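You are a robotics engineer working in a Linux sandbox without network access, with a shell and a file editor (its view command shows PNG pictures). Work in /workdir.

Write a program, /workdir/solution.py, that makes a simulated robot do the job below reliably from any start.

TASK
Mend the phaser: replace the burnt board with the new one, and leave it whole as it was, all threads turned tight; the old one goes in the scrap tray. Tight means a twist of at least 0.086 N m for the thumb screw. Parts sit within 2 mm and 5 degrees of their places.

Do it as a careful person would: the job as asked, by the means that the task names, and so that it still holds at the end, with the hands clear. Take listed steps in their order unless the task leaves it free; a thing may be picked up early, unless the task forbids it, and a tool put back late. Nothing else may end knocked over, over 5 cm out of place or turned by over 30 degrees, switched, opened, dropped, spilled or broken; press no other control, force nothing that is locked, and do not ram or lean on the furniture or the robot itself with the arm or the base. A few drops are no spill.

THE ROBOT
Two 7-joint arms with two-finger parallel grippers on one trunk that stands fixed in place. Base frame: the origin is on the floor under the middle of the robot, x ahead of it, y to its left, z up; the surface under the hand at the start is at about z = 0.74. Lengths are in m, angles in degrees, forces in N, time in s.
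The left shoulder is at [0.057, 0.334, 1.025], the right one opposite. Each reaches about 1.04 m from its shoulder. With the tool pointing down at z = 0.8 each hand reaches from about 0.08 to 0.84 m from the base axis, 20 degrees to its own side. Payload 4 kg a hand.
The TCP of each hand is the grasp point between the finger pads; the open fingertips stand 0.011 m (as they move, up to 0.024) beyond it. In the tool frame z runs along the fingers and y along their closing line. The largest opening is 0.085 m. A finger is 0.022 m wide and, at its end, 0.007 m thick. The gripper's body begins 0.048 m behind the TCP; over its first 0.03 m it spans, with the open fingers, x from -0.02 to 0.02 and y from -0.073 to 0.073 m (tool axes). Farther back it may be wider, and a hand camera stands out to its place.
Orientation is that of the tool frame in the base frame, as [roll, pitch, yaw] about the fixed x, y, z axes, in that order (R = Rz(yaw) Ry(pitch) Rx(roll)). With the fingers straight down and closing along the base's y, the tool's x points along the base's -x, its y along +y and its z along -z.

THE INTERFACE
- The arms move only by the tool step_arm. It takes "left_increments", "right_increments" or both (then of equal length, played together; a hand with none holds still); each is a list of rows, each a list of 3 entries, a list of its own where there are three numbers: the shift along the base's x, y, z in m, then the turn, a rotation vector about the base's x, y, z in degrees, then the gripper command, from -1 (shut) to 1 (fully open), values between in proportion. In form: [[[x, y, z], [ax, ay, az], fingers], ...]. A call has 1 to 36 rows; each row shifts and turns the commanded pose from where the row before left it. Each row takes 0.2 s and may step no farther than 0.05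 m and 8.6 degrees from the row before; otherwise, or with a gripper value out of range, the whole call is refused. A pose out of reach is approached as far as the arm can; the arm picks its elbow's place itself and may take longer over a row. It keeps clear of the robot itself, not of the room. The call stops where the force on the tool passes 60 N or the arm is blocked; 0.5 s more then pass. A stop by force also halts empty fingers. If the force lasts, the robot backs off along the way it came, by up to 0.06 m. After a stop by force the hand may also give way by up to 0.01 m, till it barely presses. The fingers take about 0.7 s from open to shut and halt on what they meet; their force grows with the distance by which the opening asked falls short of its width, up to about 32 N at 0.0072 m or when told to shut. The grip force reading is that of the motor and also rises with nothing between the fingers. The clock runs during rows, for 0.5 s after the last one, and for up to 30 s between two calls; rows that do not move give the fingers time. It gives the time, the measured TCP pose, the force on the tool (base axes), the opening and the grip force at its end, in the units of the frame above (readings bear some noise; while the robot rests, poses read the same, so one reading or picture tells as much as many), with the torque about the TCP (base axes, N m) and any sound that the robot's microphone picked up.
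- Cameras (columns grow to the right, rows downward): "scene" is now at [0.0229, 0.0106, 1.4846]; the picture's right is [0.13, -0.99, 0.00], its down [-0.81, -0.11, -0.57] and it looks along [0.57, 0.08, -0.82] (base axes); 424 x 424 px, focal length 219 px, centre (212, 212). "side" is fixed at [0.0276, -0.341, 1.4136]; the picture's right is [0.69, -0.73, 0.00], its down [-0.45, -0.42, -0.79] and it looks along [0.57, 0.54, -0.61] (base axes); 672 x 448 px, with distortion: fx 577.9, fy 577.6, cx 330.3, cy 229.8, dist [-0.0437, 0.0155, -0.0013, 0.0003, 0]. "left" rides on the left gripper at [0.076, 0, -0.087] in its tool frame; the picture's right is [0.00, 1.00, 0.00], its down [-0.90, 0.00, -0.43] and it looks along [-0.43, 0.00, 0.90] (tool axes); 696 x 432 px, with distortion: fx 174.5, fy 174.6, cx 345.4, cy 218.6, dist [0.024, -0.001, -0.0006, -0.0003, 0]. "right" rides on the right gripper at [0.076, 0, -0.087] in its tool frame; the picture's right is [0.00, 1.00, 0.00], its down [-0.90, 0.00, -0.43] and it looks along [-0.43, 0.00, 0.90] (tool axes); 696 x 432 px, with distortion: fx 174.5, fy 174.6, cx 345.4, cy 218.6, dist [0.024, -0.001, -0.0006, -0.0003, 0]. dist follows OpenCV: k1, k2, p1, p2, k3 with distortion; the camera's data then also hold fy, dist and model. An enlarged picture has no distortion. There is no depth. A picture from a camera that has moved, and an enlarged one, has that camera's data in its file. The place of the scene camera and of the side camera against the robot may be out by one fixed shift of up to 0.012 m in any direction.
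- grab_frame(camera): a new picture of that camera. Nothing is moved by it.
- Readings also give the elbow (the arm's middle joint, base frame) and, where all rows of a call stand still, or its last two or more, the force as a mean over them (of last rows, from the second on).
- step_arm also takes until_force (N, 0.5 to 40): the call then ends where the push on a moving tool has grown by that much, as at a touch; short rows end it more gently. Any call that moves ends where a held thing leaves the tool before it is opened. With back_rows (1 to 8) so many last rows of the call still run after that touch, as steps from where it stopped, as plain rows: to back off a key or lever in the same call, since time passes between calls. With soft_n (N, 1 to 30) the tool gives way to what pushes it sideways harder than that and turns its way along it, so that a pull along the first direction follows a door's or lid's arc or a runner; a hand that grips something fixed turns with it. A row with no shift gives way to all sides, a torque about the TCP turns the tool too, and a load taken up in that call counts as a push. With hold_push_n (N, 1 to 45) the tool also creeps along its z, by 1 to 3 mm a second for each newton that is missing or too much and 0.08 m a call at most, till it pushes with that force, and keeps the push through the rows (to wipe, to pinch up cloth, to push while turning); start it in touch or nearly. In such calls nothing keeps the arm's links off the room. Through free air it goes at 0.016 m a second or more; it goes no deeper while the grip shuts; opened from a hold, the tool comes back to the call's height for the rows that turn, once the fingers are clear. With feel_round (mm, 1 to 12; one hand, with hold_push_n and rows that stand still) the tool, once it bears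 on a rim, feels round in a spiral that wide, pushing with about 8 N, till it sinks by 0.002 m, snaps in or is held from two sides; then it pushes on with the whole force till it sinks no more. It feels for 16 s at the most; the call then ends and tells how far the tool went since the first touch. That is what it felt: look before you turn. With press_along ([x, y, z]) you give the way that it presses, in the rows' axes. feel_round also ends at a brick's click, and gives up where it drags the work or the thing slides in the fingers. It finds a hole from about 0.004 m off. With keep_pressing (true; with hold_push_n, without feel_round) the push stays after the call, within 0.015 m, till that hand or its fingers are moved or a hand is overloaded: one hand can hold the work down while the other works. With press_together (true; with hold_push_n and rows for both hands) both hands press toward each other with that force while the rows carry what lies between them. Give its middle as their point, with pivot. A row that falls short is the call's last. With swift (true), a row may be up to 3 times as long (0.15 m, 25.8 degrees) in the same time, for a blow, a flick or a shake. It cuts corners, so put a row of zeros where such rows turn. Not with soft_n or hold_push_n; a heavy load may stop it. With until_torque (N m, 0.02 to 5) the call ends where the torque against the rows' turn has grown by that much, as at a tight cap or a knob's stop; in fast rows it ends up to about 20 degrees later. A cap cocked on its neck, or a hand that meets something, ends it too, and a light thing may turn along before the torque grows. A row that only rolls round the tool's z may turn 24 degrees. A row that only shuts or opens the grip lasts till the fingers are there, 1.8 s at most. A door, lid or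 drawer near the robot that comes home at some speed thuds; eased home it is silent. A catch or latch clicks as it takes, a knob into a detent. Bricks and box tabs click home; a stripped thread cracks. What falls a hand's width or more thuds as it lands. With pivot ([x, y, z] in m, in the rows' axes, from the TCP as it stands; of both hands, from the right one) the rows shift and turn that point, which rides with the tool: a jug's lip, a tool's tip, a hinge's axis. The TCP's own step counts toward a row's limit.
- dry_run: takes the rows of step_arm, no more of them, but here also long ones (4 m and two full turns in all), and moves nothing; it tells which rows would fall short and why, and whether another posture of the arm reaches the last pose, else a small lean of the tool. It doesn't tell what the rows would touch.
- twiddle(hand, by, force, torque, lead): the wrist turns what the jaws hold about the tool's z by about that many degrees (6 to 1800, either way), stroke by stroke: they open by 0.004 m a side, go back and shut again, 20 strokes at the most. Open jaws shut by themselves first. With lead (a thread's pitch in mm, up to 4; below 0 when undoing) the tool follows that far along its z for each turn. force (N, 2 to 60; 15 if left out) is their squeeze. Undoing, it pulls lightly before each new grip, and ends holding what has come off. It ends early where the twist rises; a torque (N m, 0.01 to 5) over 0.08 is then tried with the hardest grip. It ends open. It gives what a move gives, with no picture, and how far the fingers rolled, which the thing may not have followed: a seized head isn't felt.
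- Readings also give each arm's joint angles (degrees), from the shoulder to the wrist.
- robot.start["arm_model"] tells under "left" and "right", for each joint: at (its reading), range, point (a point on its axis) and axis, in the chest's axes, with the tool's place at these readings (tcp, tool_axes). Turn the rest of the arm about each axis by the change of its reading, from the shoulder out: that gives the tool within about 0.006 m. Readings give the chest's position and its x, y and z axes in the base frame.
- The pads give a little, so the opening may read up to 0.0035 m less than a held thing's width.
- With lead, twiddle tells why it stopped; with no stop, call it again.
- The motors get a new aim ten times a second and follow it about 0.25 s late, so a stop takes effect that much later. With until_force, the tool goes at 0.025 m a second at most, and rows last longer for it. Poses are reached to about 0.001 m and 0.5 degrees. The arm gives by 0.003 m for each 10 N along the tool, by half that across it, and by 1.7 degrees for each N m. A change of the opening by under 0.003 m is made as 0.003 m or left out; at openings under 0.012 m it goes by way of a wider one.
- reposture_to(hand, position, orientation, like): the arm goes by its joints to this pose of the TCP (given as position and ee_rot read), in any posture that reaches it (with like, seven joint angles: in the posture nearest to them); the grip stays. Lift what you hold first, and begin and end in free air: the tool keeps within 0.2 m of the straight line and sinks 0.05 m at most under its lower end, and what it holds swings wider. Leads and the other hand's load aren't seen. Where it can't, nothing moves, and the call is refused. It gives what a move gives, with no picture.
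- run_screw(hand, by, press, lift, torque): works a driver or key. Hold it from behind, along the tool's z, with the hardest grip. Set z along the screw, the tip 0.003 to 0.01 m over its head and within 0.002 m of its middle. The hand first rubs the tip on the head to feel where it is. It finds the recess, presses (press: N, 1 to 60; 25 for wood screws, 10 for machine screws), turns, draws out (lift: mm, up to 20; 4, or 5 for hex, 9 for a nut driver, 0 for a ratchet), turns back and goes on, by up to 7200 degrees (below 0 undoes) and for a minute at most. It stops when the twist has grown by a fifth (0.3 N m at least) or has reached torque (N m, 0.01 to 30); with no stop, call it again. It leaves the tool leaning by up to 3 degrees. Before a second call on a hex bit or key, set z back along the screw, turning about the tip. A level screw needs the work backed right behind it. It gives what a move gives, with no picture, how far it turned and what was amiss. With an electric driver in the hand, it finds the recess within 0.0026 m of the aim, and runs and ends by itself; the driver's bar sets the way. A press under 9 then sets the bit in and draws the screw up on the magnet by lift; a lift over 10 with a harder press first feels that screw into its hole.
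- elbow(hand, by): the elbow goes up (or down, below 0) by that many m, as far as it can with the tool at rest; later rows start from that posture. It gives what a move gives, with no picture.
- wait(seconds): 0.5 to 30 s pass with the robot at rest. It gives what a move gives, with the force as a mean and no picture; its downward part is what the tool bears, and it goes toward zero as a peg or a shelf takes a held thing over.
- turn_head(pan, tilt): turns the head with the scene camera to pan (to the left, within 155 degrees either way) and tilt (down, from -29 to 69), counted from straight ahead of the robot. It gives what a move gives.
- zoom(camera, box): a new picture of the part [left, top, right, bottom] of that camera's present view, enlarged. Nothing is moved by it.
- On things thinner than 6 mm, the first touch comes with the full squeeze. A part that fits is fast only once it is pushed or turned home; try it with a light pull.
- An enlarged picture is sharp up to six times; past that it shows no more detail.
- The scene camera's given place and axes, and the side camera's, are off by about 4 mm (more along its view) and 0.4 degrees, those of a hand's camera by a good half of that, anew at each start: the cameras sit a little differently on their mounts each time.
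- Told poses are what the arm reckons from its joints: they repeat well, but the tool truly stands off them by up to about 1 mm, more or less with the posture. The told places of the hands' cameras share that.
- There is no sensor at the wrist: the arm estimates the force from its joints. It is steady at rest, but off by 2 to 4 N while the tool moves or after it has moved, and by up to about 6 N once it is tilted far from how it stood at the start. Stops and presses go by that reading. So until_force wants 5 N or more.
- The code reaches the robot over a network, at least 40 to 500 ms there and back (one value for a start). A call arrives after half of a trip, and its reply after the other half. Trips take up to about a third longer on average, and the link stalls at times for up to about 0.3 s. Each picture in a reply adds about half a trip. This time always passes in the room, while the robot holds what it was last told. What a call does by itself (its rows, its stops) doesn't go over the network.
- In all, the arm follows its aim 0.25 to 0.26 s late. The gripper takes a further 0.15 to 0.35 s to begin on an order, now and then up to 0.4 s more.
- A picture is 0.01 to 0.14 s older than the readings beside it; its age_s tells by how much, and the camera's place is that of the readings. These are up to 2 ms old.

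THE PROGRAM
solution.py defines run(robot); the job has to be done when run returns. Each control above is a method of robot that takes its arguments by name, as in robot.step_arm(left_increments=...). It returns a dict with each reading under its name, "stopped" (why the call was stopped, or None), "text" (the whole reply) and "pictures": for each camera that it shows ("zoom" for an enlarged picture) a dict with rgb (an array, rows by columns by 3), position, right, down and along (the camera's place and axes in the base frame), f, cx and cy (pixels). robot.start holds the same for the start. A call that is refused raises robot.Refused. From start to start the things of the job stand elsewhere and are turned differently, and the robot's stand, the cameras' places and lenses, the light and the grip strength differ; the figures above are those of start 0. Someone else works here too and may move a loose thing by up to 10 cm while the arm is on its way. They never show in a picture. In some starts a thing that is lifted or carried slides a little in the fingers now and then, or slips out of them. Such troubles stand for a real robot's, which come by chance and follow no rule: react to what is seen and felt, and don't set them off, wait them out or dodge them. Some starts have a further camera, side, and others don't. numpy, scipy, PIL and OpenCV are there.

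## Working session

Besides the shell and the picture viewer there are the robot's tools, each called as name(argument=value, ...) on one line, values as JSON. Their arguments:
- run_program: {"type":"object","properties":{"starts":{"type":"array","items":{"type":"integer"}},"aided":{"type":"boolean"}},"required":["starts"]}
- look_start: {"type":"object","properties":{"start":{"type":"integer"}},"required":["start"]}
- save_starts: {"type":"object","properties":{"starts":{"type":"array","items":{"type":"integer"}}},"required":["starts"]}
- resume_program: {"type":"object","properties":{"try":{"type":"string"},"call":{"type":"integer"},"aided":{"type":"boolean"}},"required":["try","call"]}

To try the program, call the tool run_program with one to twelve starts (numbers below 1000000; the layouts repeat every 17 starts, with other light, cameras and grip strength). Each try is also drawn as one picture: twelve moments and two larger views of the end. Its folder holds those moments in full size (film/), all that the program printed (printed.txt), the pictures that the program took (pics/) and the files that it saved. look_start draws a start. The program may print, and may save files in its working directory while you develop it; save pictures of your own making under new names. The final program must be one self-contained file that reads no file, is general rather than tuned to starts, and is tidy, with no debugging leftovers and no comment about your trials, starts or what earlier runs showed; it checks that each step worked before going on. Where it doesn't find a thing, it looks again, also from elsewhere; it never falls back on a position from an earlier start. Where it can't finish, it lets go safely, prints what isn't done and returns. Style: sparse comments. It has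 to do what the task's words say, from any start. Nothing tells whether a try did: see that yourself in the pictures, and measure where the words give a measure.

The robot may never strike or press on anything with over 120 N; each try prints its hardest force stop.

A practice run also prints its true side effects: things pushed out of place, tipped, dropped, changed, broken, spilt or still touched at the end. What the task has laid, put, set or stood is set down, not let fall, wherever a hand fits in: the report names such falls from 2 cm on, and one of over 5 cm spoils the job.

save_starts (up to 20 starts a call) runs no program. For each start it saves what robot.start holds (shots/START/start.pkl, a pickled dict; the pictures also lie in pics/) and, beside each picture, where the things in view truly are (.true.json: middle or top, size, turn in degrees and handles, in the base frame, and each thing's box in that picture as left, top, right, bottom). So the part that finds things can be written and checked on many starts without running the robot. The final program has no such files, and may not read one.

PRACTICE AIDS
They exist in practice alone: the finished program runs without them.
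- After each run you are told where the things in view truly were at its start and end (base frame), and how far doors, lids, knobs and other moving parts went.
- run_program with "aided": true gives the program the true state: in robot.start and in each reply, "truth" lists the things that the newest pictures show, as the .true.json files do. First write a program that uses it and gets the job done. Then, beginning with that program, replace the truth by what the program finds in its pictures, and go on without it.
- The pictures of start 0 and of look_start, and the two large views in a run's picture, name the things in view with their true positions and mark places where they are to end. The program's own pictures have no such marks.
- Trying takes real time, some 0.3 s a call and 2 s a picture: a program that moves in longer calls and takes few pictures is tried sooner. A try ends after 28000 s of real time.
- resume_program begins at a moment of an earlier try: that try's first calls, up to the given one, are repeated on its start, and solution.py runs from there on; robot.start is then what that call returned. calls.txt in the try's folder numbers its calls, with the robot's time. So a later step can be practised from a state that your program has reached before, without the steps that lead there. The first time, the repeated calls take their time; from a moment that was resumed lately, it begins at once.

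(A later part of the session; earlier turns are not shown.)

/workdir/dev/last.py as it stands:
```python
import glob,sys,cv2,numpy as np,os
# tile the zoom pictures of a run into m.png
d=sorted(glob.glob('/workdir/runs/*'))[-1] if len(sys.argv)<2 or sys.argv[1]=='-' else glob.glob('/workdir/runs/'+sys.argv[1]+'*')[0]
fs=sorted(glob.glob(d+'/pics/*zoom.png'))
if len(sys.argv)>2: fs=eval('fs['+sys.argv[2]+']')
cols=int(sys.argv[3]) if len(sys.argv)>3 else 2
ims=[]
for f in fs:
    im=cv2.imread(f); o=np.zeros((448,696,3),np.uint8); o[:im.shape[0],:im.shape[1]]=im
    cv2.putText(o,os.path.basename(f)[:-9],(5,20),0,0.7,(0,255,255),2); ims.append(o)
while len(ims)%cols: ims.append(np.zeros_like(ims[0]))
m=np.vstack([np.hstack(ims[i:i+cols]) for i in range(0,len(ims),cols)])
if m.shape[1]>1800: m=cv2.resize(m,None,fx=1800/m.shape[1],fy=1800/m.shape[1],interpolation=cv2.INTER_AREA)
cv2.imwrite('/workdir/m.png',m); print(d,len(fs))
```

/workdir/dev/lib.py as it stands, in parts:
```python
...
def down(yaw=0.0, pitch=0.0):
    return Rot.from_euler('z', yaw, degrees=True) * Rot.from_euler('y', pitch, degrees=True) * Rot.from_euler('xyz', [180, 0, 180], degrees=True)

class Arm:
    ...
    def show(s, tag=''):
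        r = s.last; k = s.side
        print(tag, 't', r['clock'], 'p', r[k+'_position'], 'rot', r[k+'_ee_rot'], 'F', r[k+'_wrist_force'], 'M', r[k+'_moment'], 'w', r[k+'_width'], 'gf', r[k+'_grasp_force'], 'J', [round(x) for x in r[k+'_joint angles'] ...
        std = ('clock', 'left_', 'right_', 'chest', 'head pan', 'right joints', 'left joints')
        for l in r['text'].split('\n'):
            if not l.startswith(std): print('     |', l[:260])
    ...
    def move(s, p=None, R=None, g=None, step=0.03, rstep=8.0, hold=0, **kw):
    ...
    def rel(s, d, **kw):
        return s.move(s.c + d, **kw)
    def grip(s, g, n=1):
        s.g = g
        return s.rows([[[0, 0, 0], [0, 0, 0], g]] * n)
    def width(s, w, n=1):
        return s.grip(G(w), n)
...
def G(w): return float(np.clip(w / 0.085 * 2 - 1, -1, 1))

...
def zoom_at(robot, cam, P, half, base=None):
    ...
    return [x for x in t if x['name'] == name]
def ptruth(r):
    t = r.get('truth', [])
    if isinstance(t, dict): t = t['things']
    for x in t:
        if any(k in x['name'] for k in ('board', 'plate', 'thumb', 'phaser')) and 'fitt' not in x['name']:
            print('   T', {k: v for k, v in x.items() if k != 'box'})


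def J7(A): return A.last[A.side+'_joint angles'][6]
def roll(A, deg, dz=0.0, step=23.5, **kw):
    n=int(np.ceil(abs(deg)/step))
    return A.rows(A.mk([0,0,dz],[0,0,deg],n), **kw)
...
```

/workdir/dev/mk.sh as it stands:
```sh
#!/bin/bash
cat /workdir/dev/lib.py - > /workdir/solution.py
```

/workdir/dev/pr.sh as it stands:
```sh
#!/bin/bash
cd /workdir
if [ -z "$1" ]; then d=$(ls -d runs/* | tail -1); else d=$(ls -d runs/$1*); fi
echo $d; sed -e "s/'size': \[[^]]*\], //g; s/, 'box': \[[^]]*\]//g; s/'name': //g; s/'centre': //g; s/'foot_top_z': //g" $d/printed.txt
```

```bash
cd /workdir; dev/pr.sh; python3 dev/last.py; tail -3 $(ls -d runs/* | tail -1)/calls.txt
```

```text
runs/010_start0
undone t 99.2 p [0.5494, -0.0128, 0.8423] rot [180.0, 0.1, -159.9] F [-2.1, 0.7, -2.2] M [-0.07, -0.1, -0.1] w 0.0166 gf 32.1 J [6, 63, -63, 71, 55, 76, 133]
   T {'back plate', [0.55, 0.04, 0.813], 'yaw': -90.0, 'tilt': 0, [0.805, 0.821]}
   T {'new board', [0.582, 0.253, 0.752], 'yaw': 123.0, 'tilt': 0, [0.74, 0.764]}
   T {'thumb screw', [0.55, 0.092, 0.813], 'yaw': -90.0, 'tilt': 0, [0.802, 0.825]}
   T {'thumb screw', [0.55, -0.013, 0.819], 'yaw': 66.0, 'tilt': 0, [0.807, 0.83]}
   T {'phaser pedal', [0.55, 0.04, 0.783], 'yaw': -90.0, 'tilt': 0, [0.759, 0.808]}
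pull t 101.2 p [0.5499, -0.0122, 0.8569] rot [-180.0, 0.2, -160.1] F [-0.7, -1.7, -3.3] M [0.24, -0.14, -0.3] w 0.0166 gf 31.8 J [7, 62, -64, 70, 54, 78, 134]
   T {'back plate', [0.55, 0.04, 0.813], 'yaw': -90.0, 'tilt': 0, [0.805, 0.821]}
   T {'new board', [0.582, 0.253, 0.752], 'yaw': 123.0, 'tilt': 0, [0.74, 0.764]}
   T {'thumb screw', [0.55, 0.092, 0.813], 'yaw': -90.0, 'tilt': 0, [0.802, 0.825]}
   T {'thumb screw', [0.551, -0.013, 0.834], 'yaw': 66.0, 'tilt': 0, [0.822, 0.845]}
   T {'phaser pedal', [0.55, 0.04, 0.783], 'yaw': -90.0, 'tilt': 0, [0.759, 0.808]}
 t 105.0 p [0.5045, -0.1516, 0.7993] rot [179.9, -0.1, 179.9] F [-0.9, -0.6, -2.7] M [0.12, -0.17, 0.18] w 0.0166 gf 31.7 J [-12, 57, -60, 97, 56, 61, 113]
park t 107.8 p [0.5054, -0.1522, 0.7831] rot [179.9, -0.2, 179.9] F [-1.6, -2.0, -0.1] M [0.27, -0.14, 0.1] w 0.0166 gf 31.8 J [-11, 58, -58, 98, 57, 59, 112]
     | stopped in row 11 (right hand): the force on the tool changed by as much as was asked; the commanded pose now lies on the row's line, as far along as the tool got
   T {'back plate', [0.55, 0.04, 0.813], 'yaw': -90.0, 'tilt': 0, [0.805, 0.821]}
   T {'new board', [0.582, 0.253, 0.752], 'yaw': 123.0, 'tilt': 0, [0.74, 0.764]}
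   T {'thumb screw', [0.55, 0.092, 0.813], 'yaw': -90.0, 'tilt': 0, [0.802, 0.825]}
   T {'thumb screw', [0.506, -0.153, 0.76], 'yaw': 46.0, 'tilt': 0, [0.748, 0.771]}
   T {'phaser pedal', [0.55, 0.04, 0.783], 'yaw': -90.0, 'tilt': 0, [0.759, 0.808]}
undone t 213.8 p [0.5497, 0.0923, 0.842] rot [179.9, 0.0, -159.9] F [-1.4, -0.6, -1.9] M [0.14, 0.05, -0.08] w 0.0166 gf 31.7 J [22, 67, -58, 52, 52, 82, 136]
   T {'back plate', [0.55, 0.039, 0.813], 'yaw': -90.0, 'tilt': 0, [0.805, 0.821]}
   T {'new board', [0.582, 0.253, 0.752], 'yaw': 123.0, 'tilt': 0, [0.74, 0.764]}
   T {'thumb screw', [0.551, 0.092, 0.818], 'yaw': 69.0, 'tilt': 0, [0.807, 0.83]}
   T {'thumb screw', [0.506, -0.153, 0.759], 'yaw': 46.0, 'tilt': 0, [0.748, 0.771]}
   T {'phaser pedal', [0.551, 0.04, 0.783], 'yaw': -90.0, 'tilt': 0, [0.759, 0.808]}
pull t 215.8 p [0.5501, 0.0924, 0.8573] rot [179.9, 0.1, -160.0] F [-0.1, -1.2, -4.5] M [0.22, 0.14, -0.26] w 0.0166 gf 31.5 J [23, 66, -58, 51, 51, 83, 136]
   T {'back plate', [0.551, 0.039, 0.813], 'yaw': -90.0, 'tilt': 0, [0.805, 0.821]}
   T {'new board', [0.582, 0.253, 0.752], 'yaw': 123.0, 'tilt': 0, [0.74, 0.764]}
   T {'thumb screw', [0.551, 0.092, 0.833], 'yaw': 69.0, 'tilt': 0, [0.822, 0.845]}
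   T {'thumb screw', [0.506, -0.153, 0.759], 'yaw': 46.0, 'tilt': 0, [0.748, 0.771]}
   T {'phaser pedal', [0.551, 0.04, 0.783], 'yaw': -90.0, 'tilt': 0, [0.759, 0.808]}
 t 220.1 p [0.5043, -0.1073, 0.7999] rot [-179.9, -0.1, -179.9] F [-1.1, -2.8, -0.7] M [0.42, -0.29, -0.09] w 0.0166 gf 31.6 J [-4, 56, -54, 93, 52, 60, 113]
park t 223.1 p [0.5052, -0.1085, 0.7832] rot [-179.8, -0.2, -179.9] F [-1.1, -2.8, -1.7] M [0.36, -0.06, 0.12] w 0.0166 gf 32.1 J [-4, 58, -54, 94, 54, 58, 112]
     | stopped in row 12 (right hand): the force on the tool changed by as much as was asked; the commanded pose now lies on the row's line, as far along as the tool got
   T {'back plate', [0.551, 0.039, 0.813], 'yaw': -90.0, 'tilt': 0, [0.805, 0.821]}
   T {'new board', [0.582, 0.253, 0.752], 'yaw': 123.0, 'tilt': 0, [0.74, 0.764]}
   T {'thumb screw', [0.506, -0.109, 0.76], 'yaw': 49.0, 'tilt': 0, [0.748, 0.771]}
   T {'thumb screw', [0.506, -0.153, 0.759], 'yaw': 46.0, 'tilt': 0, [0.748, 0.771]}
   T {'phaser pedal', [0.551, 0.04, 0.783], 'yaw': -90.0, 'tilt': 0, [0.759, 0.808]}
   T {'back plate', [0.551, 0.039, 0.813], 'yaw': -90.0, 'tilt': 0, [0.805, 0.821]}
   T {'new board', [0.582, 0.253, 0.752], 'yaw': 123.0, 'tilt': 0, [0.74, 0.764]}
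   T {'thumb screw', [0.506, -0.109, 0.759], 'yaw': 49.0, 'tilt': 0, [0.748, 0.771]}
   T {'thumb screw', [0.506, -0.153, 0.759], 'yaw': 46.0, 'tilt': 0, [0.748, 0.771]}
   T {'phaser pedal', [0.551, 0.04, 0.783], 'yaw': -90.0, 'tilt': 0, [0.759, 0.808]}
pad t 231.4 p [0.5503, 0.0395, 0.8358] rot [179.9, 0.0, 180.0] F [-0.4, -1.4, -1.2] M [0.12, 0.06, 0.01] w 0.0439 gf 31.7 J [16, 63, -54, 63, 48, 75, 116]
lift t 233.8 p [0.5495, 0.0403, 0.8667] rot [179.9, 0.0, -179.9] F [-1.9, -1.2, -5.5] M [0.25, -0.2, -0.13] w 0.0439 gf 32.0 J [16, 61, -55, 61, 46, 78, 117]
   T {'back plate', [0.55, 0.04, 0.844], 'yaw': -90.0, 'tilt': 0, [0.836, 0.852]}
   T {'new board', [0.582, 0.253, 0.752], 'yaw': 123.0, 'tilt': 0, [0.74, 0.764]}
   T {'thumb screw', [0.506, -0.109, 0.759], 'yaw': 49.0, 'tilt': 0, [0.748, 0.771]}
   T {'thumb screw', [0.506, -0.153, 0.759], 'yaw': 46.0, 'tilt': 0, [0.748, 0.771]}
   T {'burnt board', [0.551, 0.054, 0.792], 'yaw': -90.0, 'tilt': 0, [0.78, 0.804]}
   T {'phaser pedal', [0.551, 0.04, 0.783], 'yaw': -90.0, 'tilt': 0, [0.759, 0.808]}
down t 240.2 p [0.4001, -0.1001, 0.7703] rot [-180.0, -0.1, 180.0] F [-2.4, -1.9, -0.7] M [0.31, -0.35, 0.21] w 0.0439 gf 31.5 J [1, 52, -52, 112, 57, 47, 94]
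     | stopped in row 11 (right hand): the force on the tool changed by as much as was asked; the commanded pose now lies on the row's line, as far along as the tool got
   T {'back plate', [0.4, -0.1, 0.748], 'yaw': -90.0, 'tilt': 0, [0.74, 0.755]}
   T {'new board', [0.582, 0.253, 0.752], 'yaw': 123.0, 'tilt': 0, [0.74, 0.764]}
   T {'thumb screw', [0.506, -0.109, 0.759], 'yaw': 49.0, 'tilt': 0, [0.748, 0.771]}
   T {'thumb screw', [0.506, -0.153, 0.759], 'yaw': 46.0, 'tilt': 0, [0.748, 0.771]}
   T {'burnt board', [0.551, 0.054, 0.792], 'yaw': -90.0, 'tilt': 0, [0.78, 0.804]}
   T {'phaser pedal', [0.551, 0.04, 0.783], 'yaw': -90.0, 'tilt': 0, [0.759, 0.808]}
   T {'back plate', [0.4, -0.1, 0.748], 'yaw': -90.0, 'tilt': 0, [0.74, 0.755]}
   T {'new board', [0.582, 0.253, 0.752], 'yaw': 123.0, 'tilt': 0, [0.74, 0.764]}
   T {'thumb screw', [0.506, -0.109, 0.759], 'yaw': 49.0, 'tilt': 0, [0.748, 0.771]}
   T {'thumb screw', [0.506, -0.153, 0.759], 'yaw': 46.0, 'tilt': 0, [0.748, 0.771]}
   T {'burnt board', [0.551, 0.054, 0.792], 'yaw': -90.0, 'tilt': 0, [0.78, 0.804]}
   T {'phaser pedal', [0.551, 0.04, 0.783], 'yaw': -90.0, 'tilt': 0, [0.759, 0.808]}
/workdir/runs/010_start0 7
107 246.0 s step_arm
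108 246.1 s grab_frame
109 246.3 s zoom
```

View /workdir/m.png

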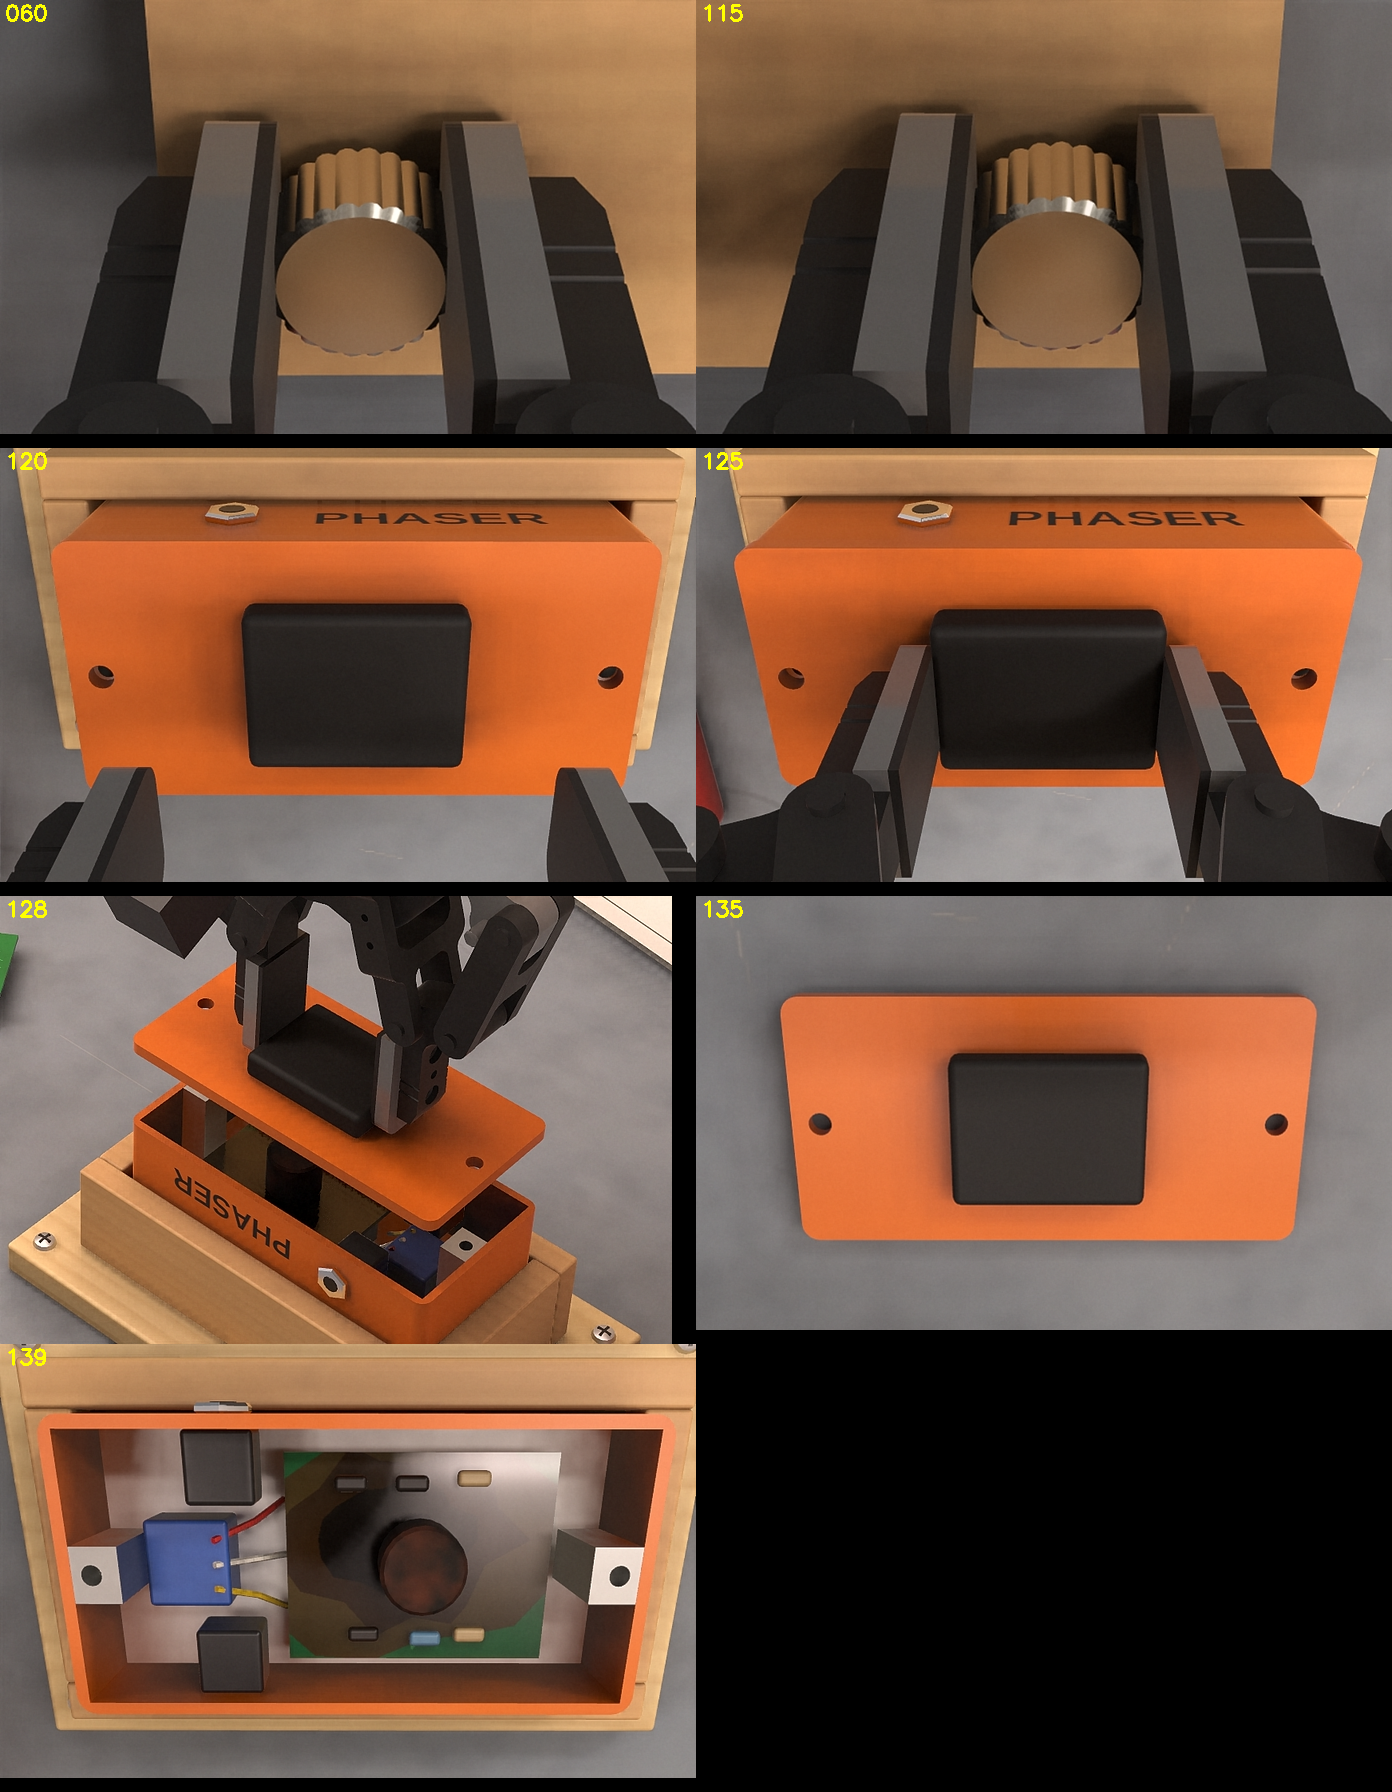

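```bash
cd /workdir; python3 - <<'E'
s=open('dev/lib.py').read()
a=s.index('def ptruth'); b=s.index('def J7')
s=s[:a]+'''def ptruth(r, keys=('board', 'plate', 'thumb', 'phaser')):
    t = r.get('truth', [])
    print('   T', '; '.join('%s %s y%.0f t%.0f'%(x['name'].split()[0],x['centre'],x['yaw'],x['tilt']) for x in t if any(k in x['name'] for k in keys) and 'fitt' not in x['name']))

'''+s[b:]
open('dev/lib.py','w').write(s)
E
dev/mk.sh <<'E'
def run(robot):
    R=Arm(robot,'right')
    B=np.array([0.551,0.054,0.816]); K=('burnt','phaser')
    R.move(B+[0,0,0.03],down(0),g=G(0.028)); R.move(B,step=0.01); R.show()
    R.grip(-1); R.show('grip')
    r=zoom_at(robot,'right',B-[0,0,0.02],0.04); ptruth(r,K)
    for i in range(8):
        R.rel([0,0,0.002],hold=2); R.show('up')
        ptruth(robot.grab_frame(camera='right'),K)
    r=zoom_at(robot,'side',[0.55,0.04,0.811],0.07)
    R.rel([0,0,0.04],step=0.01); R.show('up')
    r=zoom_at(robot,'side',R.p-[0,0,0.03],0.04); ptruth(r,K)
    R.move([0.612,-0.143,0.875]); R.move([0.612,-0.143,0.795]); R.rel([0,0,-0.03],step=0.002,until_force=6); R.show('down')
    R.width(0.03); R.move([0.612,-0.143,0.88])
    R.move([0.60,0.04,0.88],g=1)
    r=zoom_at(robot,'right',[0.55,0.04,0.79],0.04); ptruth(r,K)
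E
```

```text
(no output)
```

resume_program(try="runs/010_start0", call=107, aided=true)

```text
start 0: the program ran to its end; ended at 274 s after 34 calls; force stops 0; side effects: fp case was pushed out of place; picture: runs/011_start0/film.png
truly, at the start (base frame, m): back plate middle [0.55, 0.04, 0.813], turned -90.0 degrees; new board middle [0.582, 0.253, 0.752], turned 123.0 degrees; thumb screw middle [0.55, 0.093, 0.813], turned -90.0 degrees; thumb screw middle [0.55, -0.012, 0.813], turned -90.0 degrees; scrap top [0.612, -0.143, 0.744], turned -90.0 degrees; screw block middle [0.505, -0.13, 0.749], turned -90.0 degrees; pole piece middle [0.532, -0.246, 0.759], turned -90.0 degrees; pole piece middle [0.568, -0.246, 0.759], turned -90.0 degrees; pole piece middle [0.532, -0.278, 0.759], turned -90.0 degrees; scrap tray middle [0.612, -0.143, 0.751], turned -90.0 degrees; pole piece middle [0.568, -0.278, 0.759], turned -90.0 degrees; pole piece middle [0.532, -0.31, 0.759], turned -90.0 degrees; phaser pedal middle [0.55, 0.04, 0.783], turned -90.0 degrees; pole piece middle [0.568, -0.31, 0.759], turned -90.0 degrees; pole block middle [0.55, -0.294, 0.748], turned -90.0 degrees; pole piece middle [0.532, -0.342, 0.759], turned -90.0 degrees
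truly, at the end (base frame, m): back plate middle [0.4, -0.1, 0.748], turned -90.0 degrees; new board middle [0.582, 0.253, 0.752], turned 123.0 degrees; thumb screw middle [0.506, -0.109, 0.759], turned 49.0 degrees; thumb screw middle [0.506, -0.153, 0.759], turned 46.0 degrees; burnt board middle [0.612, -0.144, 0.778], turned -90.0 degrees; scrap top [0.612, -0.143, 0.744], turned -90.0 degrees; scrap tray middle [0.612, -0.143, 0.751], turned -90.0 degrees; phaser pedal middle [0.612, -0.158, 0.77], turned -90.0 degrees; screw block middle [0.505, -0.13, 0.749], turned -90.0 degrees; leaflet middle [0.88, 0.106, 0.873], turned -100.0 degrees; pole piece middle [0.568, -0.246, 0.759], turned -90.0 degrees; pole piece middle [0.532, -0.246, 0.759], turned -90.0 degrees; bone top nut middle [0.515, 0.451, 0.753], turned 0.0 degrees; pole piece middle [0.568, -0.278, 0.759], turned -90.0 degrees; bush nut middle [0.495, 0.499, 0.752], turned -39.0 degrees; pole piece middle [0.532, -0.278, 0.759], turned -90.0 degrees
55, 0.04, 0.783] y-90 t0
up t 251.6 p [0.5508, 0.0542, 0.817] rot [179.9, 0.0, -180.0] F [0.8, 2.4, -2.5] M [0.32, 0.01, 0.14] w 0.018 gf 31.5 J [18, 65, -53, 61, 49, 74, 116]
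   T burnt [0.55, 0.054, 0.792] y-90 t0; phaser [0.55, 0.04, 0.784] y-90 t0
up t 253.2 p [0.5509, 0.054, 0.819] rot [179.8, 0.0, -180.0] F [0.8, 2.1, -3.8] M [0.47, -0.02, 0.01] w 0.018 gf 31.8 J [18, 65, -53, 61, 49, 74, 116]
   T burnt [0.55, 0.054, 0.794] y-90 t0; phaser [0.55, 0.04, 0.785] y-90 t1
up t 254.6 p [0.5507, 0.054, 0.8208] rot [179.8, 0.0, -180.0] F [0.7, 2.4, -4.0] M [0.43, -0.03, -0.11] w 0.018 gf 31.4 J [18, 65, -53, 61, 49, 74, 116]
   T burnt [0.55, 0.054, 0.796] y-90 t0; phaser [0.55, 0.04, 0.786] y-90 t2
up t 256.0 p [0.5508, 0.054, 0.8223] rot [179.8, -0.1, -179.9] F [-0.6, 2.0, -3.8] M [0.4, -0.09, -0.05] w 0.018 gf 31.8 J [18, 65, -53, 61, 49, 75, 116]
   T burnt [0.55, 0.054, 0.798] y-90 t0; phaser [0.55, 0.04, 0.787] y-90 t3
up t 257.4 p [0.5507, 0.0539, 0.8259] rot [180.0, 0.1, -180.0] F [0.9, 2.3, -1.8] M [0.23, 0.14, -0.06] w 0.018 gf 31.7 J [18, 64, -53, 61, 49, 75, 116]
   T burnt [0.55, 0.053, 0.801] y-90 t0; phaser [0.55, 0.04, 0.789] y-90 t5
up t 258.8 p [0.5507, 0.054, 0.8286] rot [-179.9, 0.1, 180.0] F [0.2, 2.2, -3.0] M [0.11, 0.05, -0.12] w 0.018 gf 31.6 J [18, 64, -53, 60, 48, 75, 116]
   T burnt [0.55, 0.053, 0.804] y-90 t0; phaser [0.55, 0.039, 0.791] y-90 t7
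up t 260.1 p [0.551, 0.0538, 0.8306] rot [-179.8, 0.1, 180.0] F [-1.1, 0.6, -4.1] M [0.07, -0.04, -0.08] w 0.018 gf 32.3 J [18, 64, -53, 60, 48, 76, 116]
   T burnt [0.551, 0.053, 0.806] y-90 t0; phaser [0.551, 0.039, 0.792] y-90 t8
up t 261.5 p [0.551, 0.0535, 0.8324] rot [-179.8, 0.1, 180.0] F [-1.0, -0.8, -4.4] M [0.2, -0.04, -0.06] w 0.018 gf 32.2 J [18, 64, -54, 60, 48, 76, 116]
   T burnt [0.551, 0.053, 0.808] y-90 t0; phaser [0.551, 0.039, 0.793] y-90 t9
up t 263.6 p [0.5511, 0.0536, 0.873] rot [-179.9, 0.1, 180.0] F [0.2, -0.8, -3.4] M [0.22, 0.03, -0.2] w 0.018 gf 32.0 J [18, 61, -54, 58, 46, 80, 118]
   T burnt [0.551, 0.053, 0.848] y-90 t0; phaser [0.551, 0.041, 0.827] y-90 t18
down t 268.8 p [0.613, -0.1429, 0.8023] rot [-179.7, 0.5, -179.9] F [-0.3, -1.7, 0.0] M [0.13, -0.11, 0.34] w 0.018 gf 32.2 J [-5, 63, -54, 73, 51, 68, 129]
     | stopped in row 4 (right hand): the force on the tool changed by as much as was asked; the commanded pose now lies on the row's line, as far along as the tool got
   T burnt [0.612, -0.144, 0.778] y-90 t2; phaser [0.612, -0.158, 0.77] y-90 t2
```

```bash
cd /workdir; dev/pr.sh; python3 dev/last.py; tail -3 $(ls -d runs/* | tail -1)/calls.txt
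```

```text
runs/011_start0
 t 248.6 p [0.5511, 0.0536, 0.8166] rot [-179.8, 0.1, -180.0] F [-0.4, -1.0, 0.2] M [0.13, -0.07, 0.2] w 0.0284 gf 0.1 J [18, 65, -53, 61, 49, 74, 116]
grip t 250.1 p [0.5508, 0.0543, 0.8167] rot [-179.9, 0.1, -180.0] F [0.1, 0.7, 0.4] M [0.31, 0.05, 0.15] w 0.018 gf 31.7 J [18, 65, -53, 61, 49, 74, 116]
   T burnt [0.55, 0.054, 0.792] y-90 t0; phaser [0.55, 0.04, 0.783] y-90 t0
up t 251.6 p [0.5508, 0.0542, 0.817] rot [179.9, 0.0, -180.0] F [0.8, 2.4, -2.5] M [0.32, 0.01, 0.14] w 0.018 gf 31.5 J [18, 65, -53, 61, 49, 74, 116]
   T burnt [0.55, 0.054, 0.792] y-90 t0; phaser [0.55, 0.04, 0.784] y-90 t0
up t 253.2 p [0.5509, 0.054, 0.819] rot [179.8, 0.0, -180.0] F [0.8, 2.1, -3.8] M [0.47, -0.02, 0.01] w 0.018 gf 31.8 J [18, 65, -53, 61, 49, 74, 116]
   T burnt [0.55, 0.054, 0.794] y-90 t0; phaser [0.55, 0.04, 0.785] y-90 t1
up t 254.6 p [0.5507, 0.054, 0.8208] rot [179.8, 0.0, -180.0] F [0.7, 2.4, -4.0] M [0.43, -0.03, -0.11] w 0.018 gf 31.4 J [18, 65, -53, 61, 49, 74, 116]
   T burnt [0.55, 0.054, 0.796] y-90 t0; phaser [0.55, 0.04, 0.786] y-90 t2
up t 256.0 p [0.5508, 0.054, 0.8223] rot [179.8, -0.1, -179.9] F [-0.6, 2.0, -3.8] M [0.4, -0.09, -0.05] w 0.018 gf 31.8 J [18, 65, -53, 61, 49, 75, 116]
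   T burnt [0.55, 0.054, 0.798] y-90 t0; phaser [0.55, 0.04, 0.787] y-90 t3
up t 257.4 p [0.5507, 0.0539, 0.8259] rot [180.0, 0.1, -180.0] F [0.9, 2.3, -1.8] M [0.23, 0.14, -0.06] w 0.018 gf 31.7 J [18, 64, -53, 61, 49, 75, 116]
   T burnt [0.55, 0.053, 0.801] y-90 t0; phaser [0.55, 0.04, 0.789] y-90 t5
up t 258.8 p [0.5507, 0.054, 0.8286] rot [-179.9, 0.1, 180.0] F [0.2, 2.2, -3.0] M [0.11, 0.05, -0.12] w 0.018 gf 31.6 J [18, 64, -53, 60, 48, 75, 116]
   T burnt [0.55, 0.053, 0.804] y-90 t0; phaser [0.55, 0.039, 0.791] y-90 t7
up t 260.1 p [0.551, 0.0538, 0.8306] rot [-179.8, 0.1, 180.0] F [-1.1, 0.6, -4.1] M [0.07, -0.04, -0.08] w 0.018 gf 32.3 J [18, 64, -53, 60, 48, 76, 116]
   T burnt [0.551, 0.053, 0.806] y-90 t0; phaser [0.551, 0.039, 0.792] y-90 t8
up t 261.5 p [0.551, 0.0535, 0.8324] rot [-179.8, 0.1, 180.0] F [-1.0, -0.8, -4.4] M [0.2, -0.04, -0.06] w 0.018 gf 32.2 J [18, 64, -54, 60, 48, 76, 116]
   T burnt [0.551, 0.053, 0.808] y-90 t0; phaser [0.551, 0.039, 0.793] y-90 t9
up t 263.6 p [0.5511, 0.0536, 0.873] rot [-179.9, 0.1, 180.0] F [0.2, -0.8, -3.4] M [0.22, 0.03, -0.2] w 0.018 gf 32.0 J [18, 61, -54, 58, 46, 80, 118]
   T burnt [0.551, 0.053, 0.848] y-90 t0; phaser [0.551, 0.041, 0.827] y-90 t18
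down t 268.8 p [0.613, -0.1429, 0.8023] rot [-179.7, 0.5, -179.9] F [-0.3, -1.7, 0.0] M [0.13, -0.11, 0.34] w 0.018 gf 32.2 J [-5, 63, -54, 73, 51, 68, 129]
     | stopped in row 4 (right hand): the force on the tool changed by as much as was asked; the commanded pose now lies on the row's line, as far along as the tool got
   T burnt [0.612, -0.144, 0.778] y-90 t2; phaser [0.612, -0.158, 0.77] y-90 t2
/workdir/runs/011_start0 4
139 273.4 s step_arm
140 273.5 s grab_frame
141 273.7 s zoom
```

View /workdir/m.png

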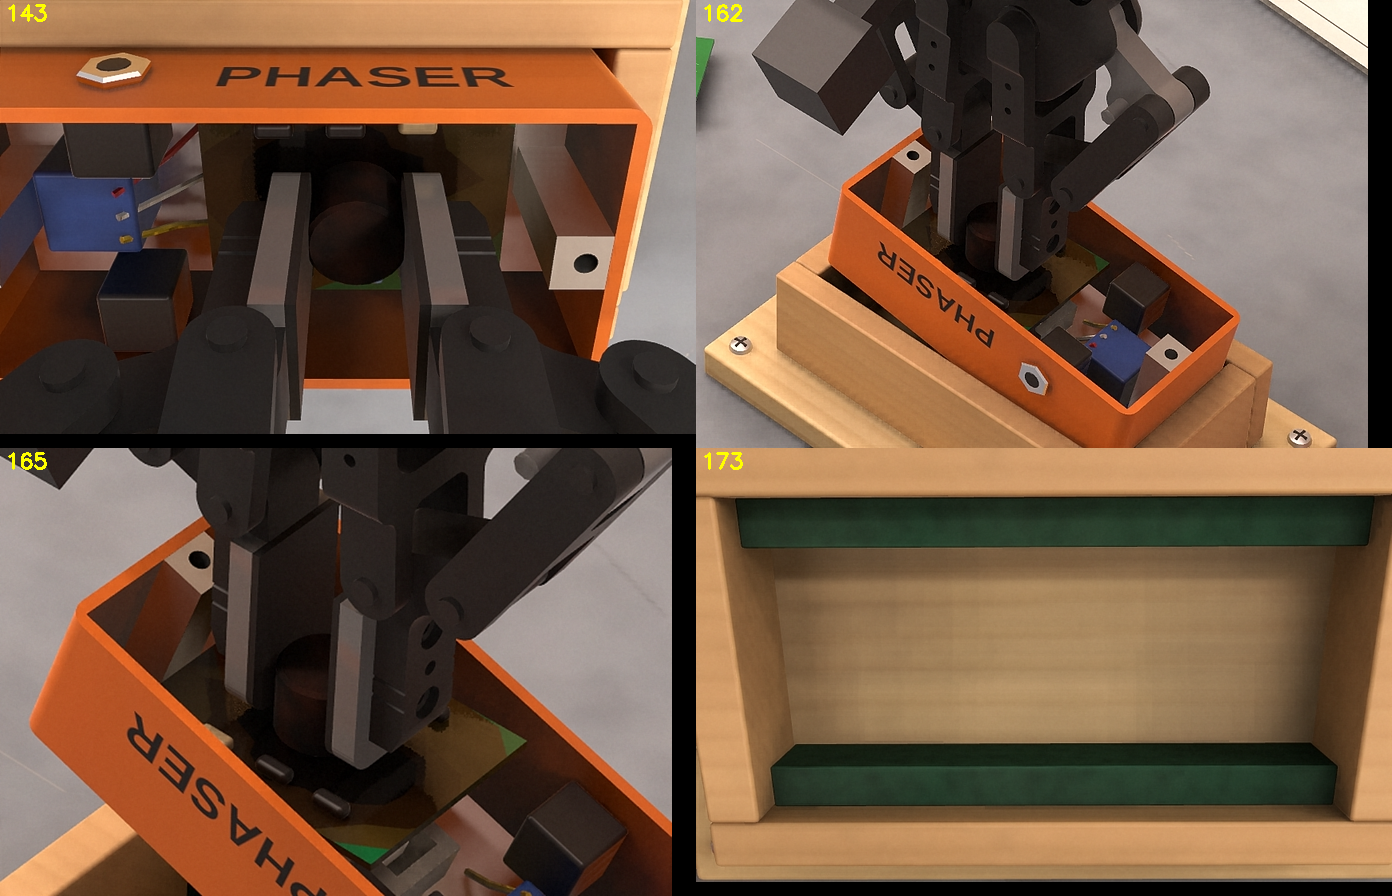

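```bash
cd /workdir; dev/mk.sh <<'E'
def run(robot):
    R=Arm(robot,'right'); L=Arm(robot,'left')
    B=np.array([0.5505,0.054,0.816]); K=('burnt','phaser')
    R.move(B+[0,0,0.03],down(0),g=G(0.028)); R.move(B,step=0.01)
    R.grip(-1); R.show('grip')
    th=60
    RH=Rot.from_euler('x',-th,degrees=True)*down(90)
    ax=RH.as_matrix()
    tip=np.array([0.5505,0.04+0.047,0.808])
    tcp=tip-ax[:,2]*0.021+ax[:,0]*0.011
    L.move(tcp+[0,0.1,0.08],RH,g=G(0.049)); L.show('pre')
    L.move(tcp+[0,0.02,0.01]); L.show('near')
    L.move(tcp+[0,0.0,0.006],step=0.004); L.show('near')
    r=zoom_at(robot,'side',[0.55,0.07,0.83],0.09)
    r=zoom_at(robot,'scene',[0.55,0.07,0.83],0.12)
    L.rel([0,0,-0.012],step=0.002,until_force=6); L.show('touch')
    L.rel([0,0,-0.004],step=0.002,hold=2); L.show('press')
    r=zoom_at(robot,'left',tip,0.04); ptruth(r,K)
    for i in range(8):
        R.rel([0,0,0.002],hold=2); R.show('up'); print('  L',R.last['left_wrist_force'],R.last['left_position'],R.last['left_width'])
        ptruth(robot.grab_frame(camera='right'),K)
    r=zoom_at(robot,'side',[0.55,0.04,0.811],0.07)
E
```

```text
(no output)
```

resume_program(try="runs/010_start0", call=107, aided=true)

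```text
start 0: the program ran to its end; ended at 273 s after 32 calls; force stops 0; side effects: fp case is still touched; fp burnt is still touched; picture: runs/012_start0/film.png
truly, at the start (base frame, m): back plate middle [0.55, 0.04, 0.813], turned -90.0 degrees; new board middle [0.582, 0.253, 0.752], turned 123.0 degrees; thumb screw middle [0.55, 0.093, 0.813], turned -90.0 degrees; thumb screw middle [0.55, -0.012, 0.813], turned -90.0 degrees; scrap top [0.612, -0.143, 0.744], turned -90.0 degrees; screw block middle [0.505, -0.13, 0.749], turned -90.0 degrees; pole piece middle [0.532, -0.246, 0.759], turned -90.0 degrees; pole piece middle [0.568, -0.246, 0.759], turned -90.0 degrees; pole piece middle [0.532, -0.278, 0.759], turned -90.0 degrees; scrap tray middle [0.612, -0.143, 0.751], turned -90.0 degrees; pole piece middle [0.568, -0.278, 0.759], turned -90.0 degrees; pole piece middle [0.532, -0.31, 0.759], turned -90.0 degrees; phaser pedal middle [0.55, 0.04, 0.783], turned -90.0 degrees; pole piece middle [0.568, -0.31, 0.759], turned -90.0 degrees; pole block middle [0.55, -0.294, 0.748], turned -90.0 degrees; pole piece middle [0.532, -0.342, 0.759], turned -90.0 degrees
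truly, at the end (base frame, m): back plate middle [0.4, -0.1, 0.748], turned -90.0 degrees; new board middle [0.582, 0.253, 0.752], turned 123.0 degrees; thumb screw middle [0.506, -0.109, 0.759], turned 49.0 degrees; thumb screw middle [0.506, -0.153, 0.759], turned 46.0 degrees; burnt board middle [0.55, 0.054, 0.808], turned -90.0 degrees; scrap top [0.612, -0.143, 0.744], turned -90.0 degrees; phaser pedal middle [0.55, 0.04, 0.783], turned -90.0 degrees; screw block middle [0.505, -0.13, 0.749], turned -90.0 degrees; scrap tray middle [0.612, -0.143, 0.751], turned -90.0 degrees; pole piece middle [0.568, -0.246, 0.759], turned -90.0 degrees; pole piece middle [0.532, -0.246, 0.759], turned -90.0 degrees; leaflet middle [0.88, 0.106, 0.873], turned -100.0 degrees; pole piece middle [0.568, -0.278, 0.759], turned -90.0 degrees; pole piece middle [0.532, -0.278, 0.759], turned -90.0 degrees; pole block middle [0.55, -0.294, 0.748], turned -90.0 degrees; bone top nut middle [0.515, 0.451, 0.753], turned 0.0 degrees
 0.1003, 0.8278] rot [-179.9, -60.2, -90.2] F [-0.4, 0.9, 9.5] M [-0.06, 0.48, -0.21] w 0.0497 gf 0.5 J [-37, 75, -59, 96, -7, 34, 104]
   T burnt [0.55, 0.054, 0.792] y-90 t0; phaser [0.55, 0.04, 0.783] y-90 t0
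up t 262.6 p [0.5505, 0.0543, 0.8172] rot [-179.9, 0.1, -180.0] F [1.4, -0.6, -4.9] M [0.34, -0.03, 0.12] w 0.018 gf 31.7 J [18, 65, -53, 61, 49, 74, 116]
  L [-0.7, 1.1, 9.9] [0.5504, 0.1003, 0.8278] 0.0497
   T burnt [0.55, 0.054, 0.792] y-90 t0; phaser [0.55, 0.04, 0.783] y-90 t0
up t 263.9 p [0.5502, 0.0544, 0.8188] rot [-179.8, 0.0, 180.0] F [1.2, -0.7, -6.5] M [0.24, 0.16, 0.07] w 0.018 gf 32.0 J [18, 65, -53, 61, 49, 75, 116]
  L [-0.6, 1.0, 9.9] [0.5504, 0.1003, 0.8278] 0.0497
   T burnt [0.55, 0.054, 0.794] y-90 t0; phaser [0.55, 0.04, 0.784] y-90 t0
up t 265.5 p [0.5505, 0.0544, 0.8242] rot [-179.8, 0.2, 180.0] F [-2.2, -1.8, 0.0] M [0.29, -0.43, 0.01] w 0.018 gf 31.9 J [18, 64, -53, 61, 49, 75, 116]
     | heard: pop
  L [-0.4, 1.1, 9.8] [0.5504, 0.1004, 0.8278] 0.0497
   T burnt [0.55, 0.054, 0.799] y-90 t0; phaser [0.55, 0.04, 0.783] y-90 t0
up t 266.9 p [0.5499, 0.0544, 0.8248] rot [-179.8, 0.0, -180.0] F [-3.4, -1.3, -1.7] M [0.23, -0.49, -0.03] w 0.018 gf 32.0 J [18, 64, -53, 61, 49, 75, 116]
  L [-0.4, 1.0, 9.9] [0.5504, 0.1004, 0.8278] 0.0497
   T burnt [0.55, 0.054, 0.8] y-90 t0; phaser [0.55, 0.04, 0.783] y-90 t0
up t 268.2 p [0.55, 0.0546, 0.8271] rot [-179.8, 0.1, -180.0] F [-2.5, -1.0, -1.6] M [0.24, -0.42, 0.0] w 0.018 gf 31.4 J [18, 64, -53, 60, 48, 75, 116]
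  L [-0.4, 1.1, 9.7] [0.5505, 0.1003, 0.8278] 0.0497
   T burnt [0.55, 0.054, 0.802] y-90 t0; phaser [0.55, 0.04, 0.783] y-90 t0
up t 269.6 p [0.5505, 0.0544, 0.829] rot [-179.8, 0.1, -180.0] F [-1.8, -1.0, -0.9] M [0.22, -0.23, -0.04] w 0.018 gf 32.0 J [18, 64, -53, 60, 48, 76, 116]
  L [-0.1, 1.0, 10.1] [0.5505, 0.1003, 0.8278] 0.0497
   T burnt [0.55, 0.054, 0.804] y-90 t0; phaser [0.55, 0.04, 0.783] y-90 t0
up t 271.0 p [0.5505, 0.0544, 0.8311] rot [-179.8, 0.1, -180.0] F [-1.2, -0.8, -1.2] M [0.23, -0.1, -0.06] w 0.018 gf 32.2 J [18, 64, -53, 60, 48, 76, 116]
  L [-0.2, 1.0, 9.8] [0.5505, 0.1003, 0.8278] 0.0497
   T burnt [0.55, 0.054, 0.806] y-90 t0; phaser [0.55, 0.04, 0.783] y-90 t0
up t 272.4 p [0.5504, 0.0544, 0.833] rot [-179.8, 0.1, -180.0] F [-1.1, -1.0, -1.7] M [0.22, -0.1, -0.09] w 0.018 gf 31.9 J [18, 64, -53, 60, 48, 76, 116]
  L [-0.5, 1.1, 9.9] [0.5505, 0.1003, 0.8278] 0.0497
   T burnt [0.55, 0.054, 0.808] y-90 t0; phaser [0.55, 0.04, 0.783] y-90 t0
```

```bash
cd /workdir; dev/pr.sh | head -12; python3 dev/last.py; tail -3 $(ls -d runs/* | tail -1)/calls.txt
```

```text
runs/012_start0
grip t 250.0 p [0.5504, 0.0543, 0.8172] rot [-179.9, 0.1, -180.0] F [0.4, 1.3, 0.0] M [0.43, 0.02, 0.16] w 0.018 gf 31.7 J [18, 65, -53, 61, 49, 74, 116]
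pre t 253.4 p [0.5507, 0.2002, 0.9078] rot [179.2, -60.0, -89.4] F [0.0, -1.1, 0.3] M [-0.16, 0.34, -0.24] w 0.0493 gf 0.1 J [-47, 66, -61, 92, -8, 51, 102]
near t 254.8 p [0.5507, 0.1193, 0.8375] rot [179.6, -60.0, -89.8] F [1.7, -0.9, 0.8] M [0.09, 0.48, -0.4] w 0.0493 gf 0.2 J [-39, 73, -59, 95, -7, 37, 103]
near t 256.7 p [0.5503, 0.0998, 0.8341] rot [179.7, -59.9, -89.8] F [0.9, 0.3, 0.0] M [-0.12, 0.49, -0.34] w 0.0493 gf 0.0 J [-37, 74, -59, 96, -8, 34, 103]
touch t 259.3 p [0.5503, 0.1002, 0.8281] rot [179.8, -60.0, -89.8] F [0.3, 0.1, 2.8] M [0.06, 0.42, -0.17] w 0.0493 gf 0.3 J [-37, 74, -58, 96, -7, 34, 103]
     | stopped in row 6 (left hand): the force on the tool changed by as much as was asked; the commanded pose now lies on the row's line, as far along as the tool got
press t 261.0 p [0.5504, 0.1003, 0.8278] rot [-179.9, -60.2, -90.2] F [-0.4, 0.9, 9.5] M [-0.06, 0.48, -0.21] w 0.0497 gf 0.5 J [-37, 75, -59, 96, -7, 34, 104]
   T burnt [0.55, 0.054, 0.792] y-90 t0; phaser [0.55, 0.04, 0.783] y-90 t0
up t 262.6 p [0.5505, 0.0543, 0.8172] rot [-179.9, 0.1, -180.0] F [1.4, -0.6, -4.9] M [0.34, -0.03, 0.12] w 0.018 gf 31.7 J [18, 65, -53, 61, 49, 74, 116]
  L [-0.7, 1.1, 9.9] [0.5504, 0.1003, 0.8278] 0.0497
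   T burnt [0.55, 0.054, 0.792] y-90 t0; phaser [0.55, 0.04, 0.783] y-90 t0
/workdir/runs/012_start0 4
137 272.5 s grab_frame
138 272.7 s grab_frame
139 272.9 s zoom
```

View /workdir/m.png

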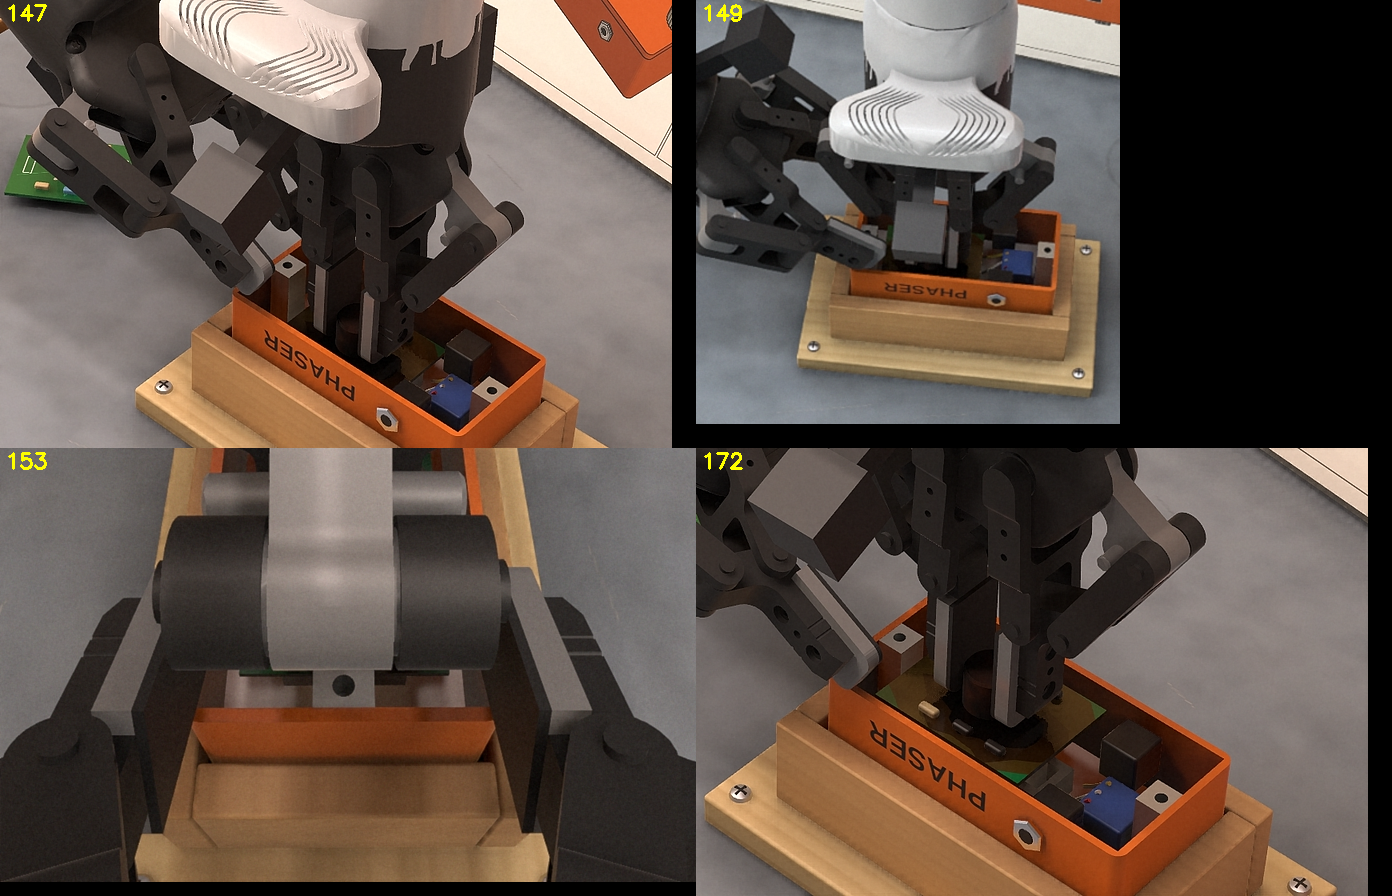

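```bash
cd /workdir; dev/mk.sh <<'E'
def run(robot):
    R=Arm(robot,'right',-1); L=Arm(robot,'left',G(0.049))
    K=('board','phaser')
    L.rel([0,0.01,0.02]); L.rel([0,0.12,0.08]); L.move(R=down(0)); L.show()
    R.rel([0,0,0.035],step=0.01)
    r=zoom_at(robot,'right',R.p-[0,0,0.02],0.035); ptruth(r,K)
    R.move([0.612,-0.143,0.87]); R.move([0.612,-0.143,0.795]); R.rel([0,0,-0.03],step=0.002,until_force=6); R.show('down')
    R.width(0.03); R.move([0.612,-0.143,0.88])
    R.move([0.61,0.054,0.86],g=1)
    r=zoom_at(robot,'right',[0.55,0.04,0.79],0.04); ptruth(r,K)
    R.move([0.61,0.0,0.86],g=1)
    r=zoom_at(robot,'right',[0.55,0.04,0.79],0.04)
    R.move([0.5,-0.25,0.95])
    N=np.array([0.582,0.253,0.776])
    L.move(N+[0.05,0,0.06],down(0),g=1)
    r=zoom_at(robot,'left',N-[0,0,0.025],0.04)
    L.move(N+[0,0,0.06],g=G(0.03)); roll(L,147); L.show()
    r=zoom_at(robot,'left',N-[0,0,0.025],0.04)
    L.move(N,step=0.015); L.grip(-1); L.show()
    L.rel([0,0,0.1]); roll(L,-147); L.show()
    r=zoom_at(robot,'left',L.p-[0,0,0.025],0.035); ptruth(r,K)
    R.move([0.45,0.15,0.82],Rot.from_euler('z',40,degrees=True)*down(0,-70)); R.show()
    r=zoom_at(robot,'right',L.p-[0,0,0.03],0.035)
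E
```

```text
(no output)
```

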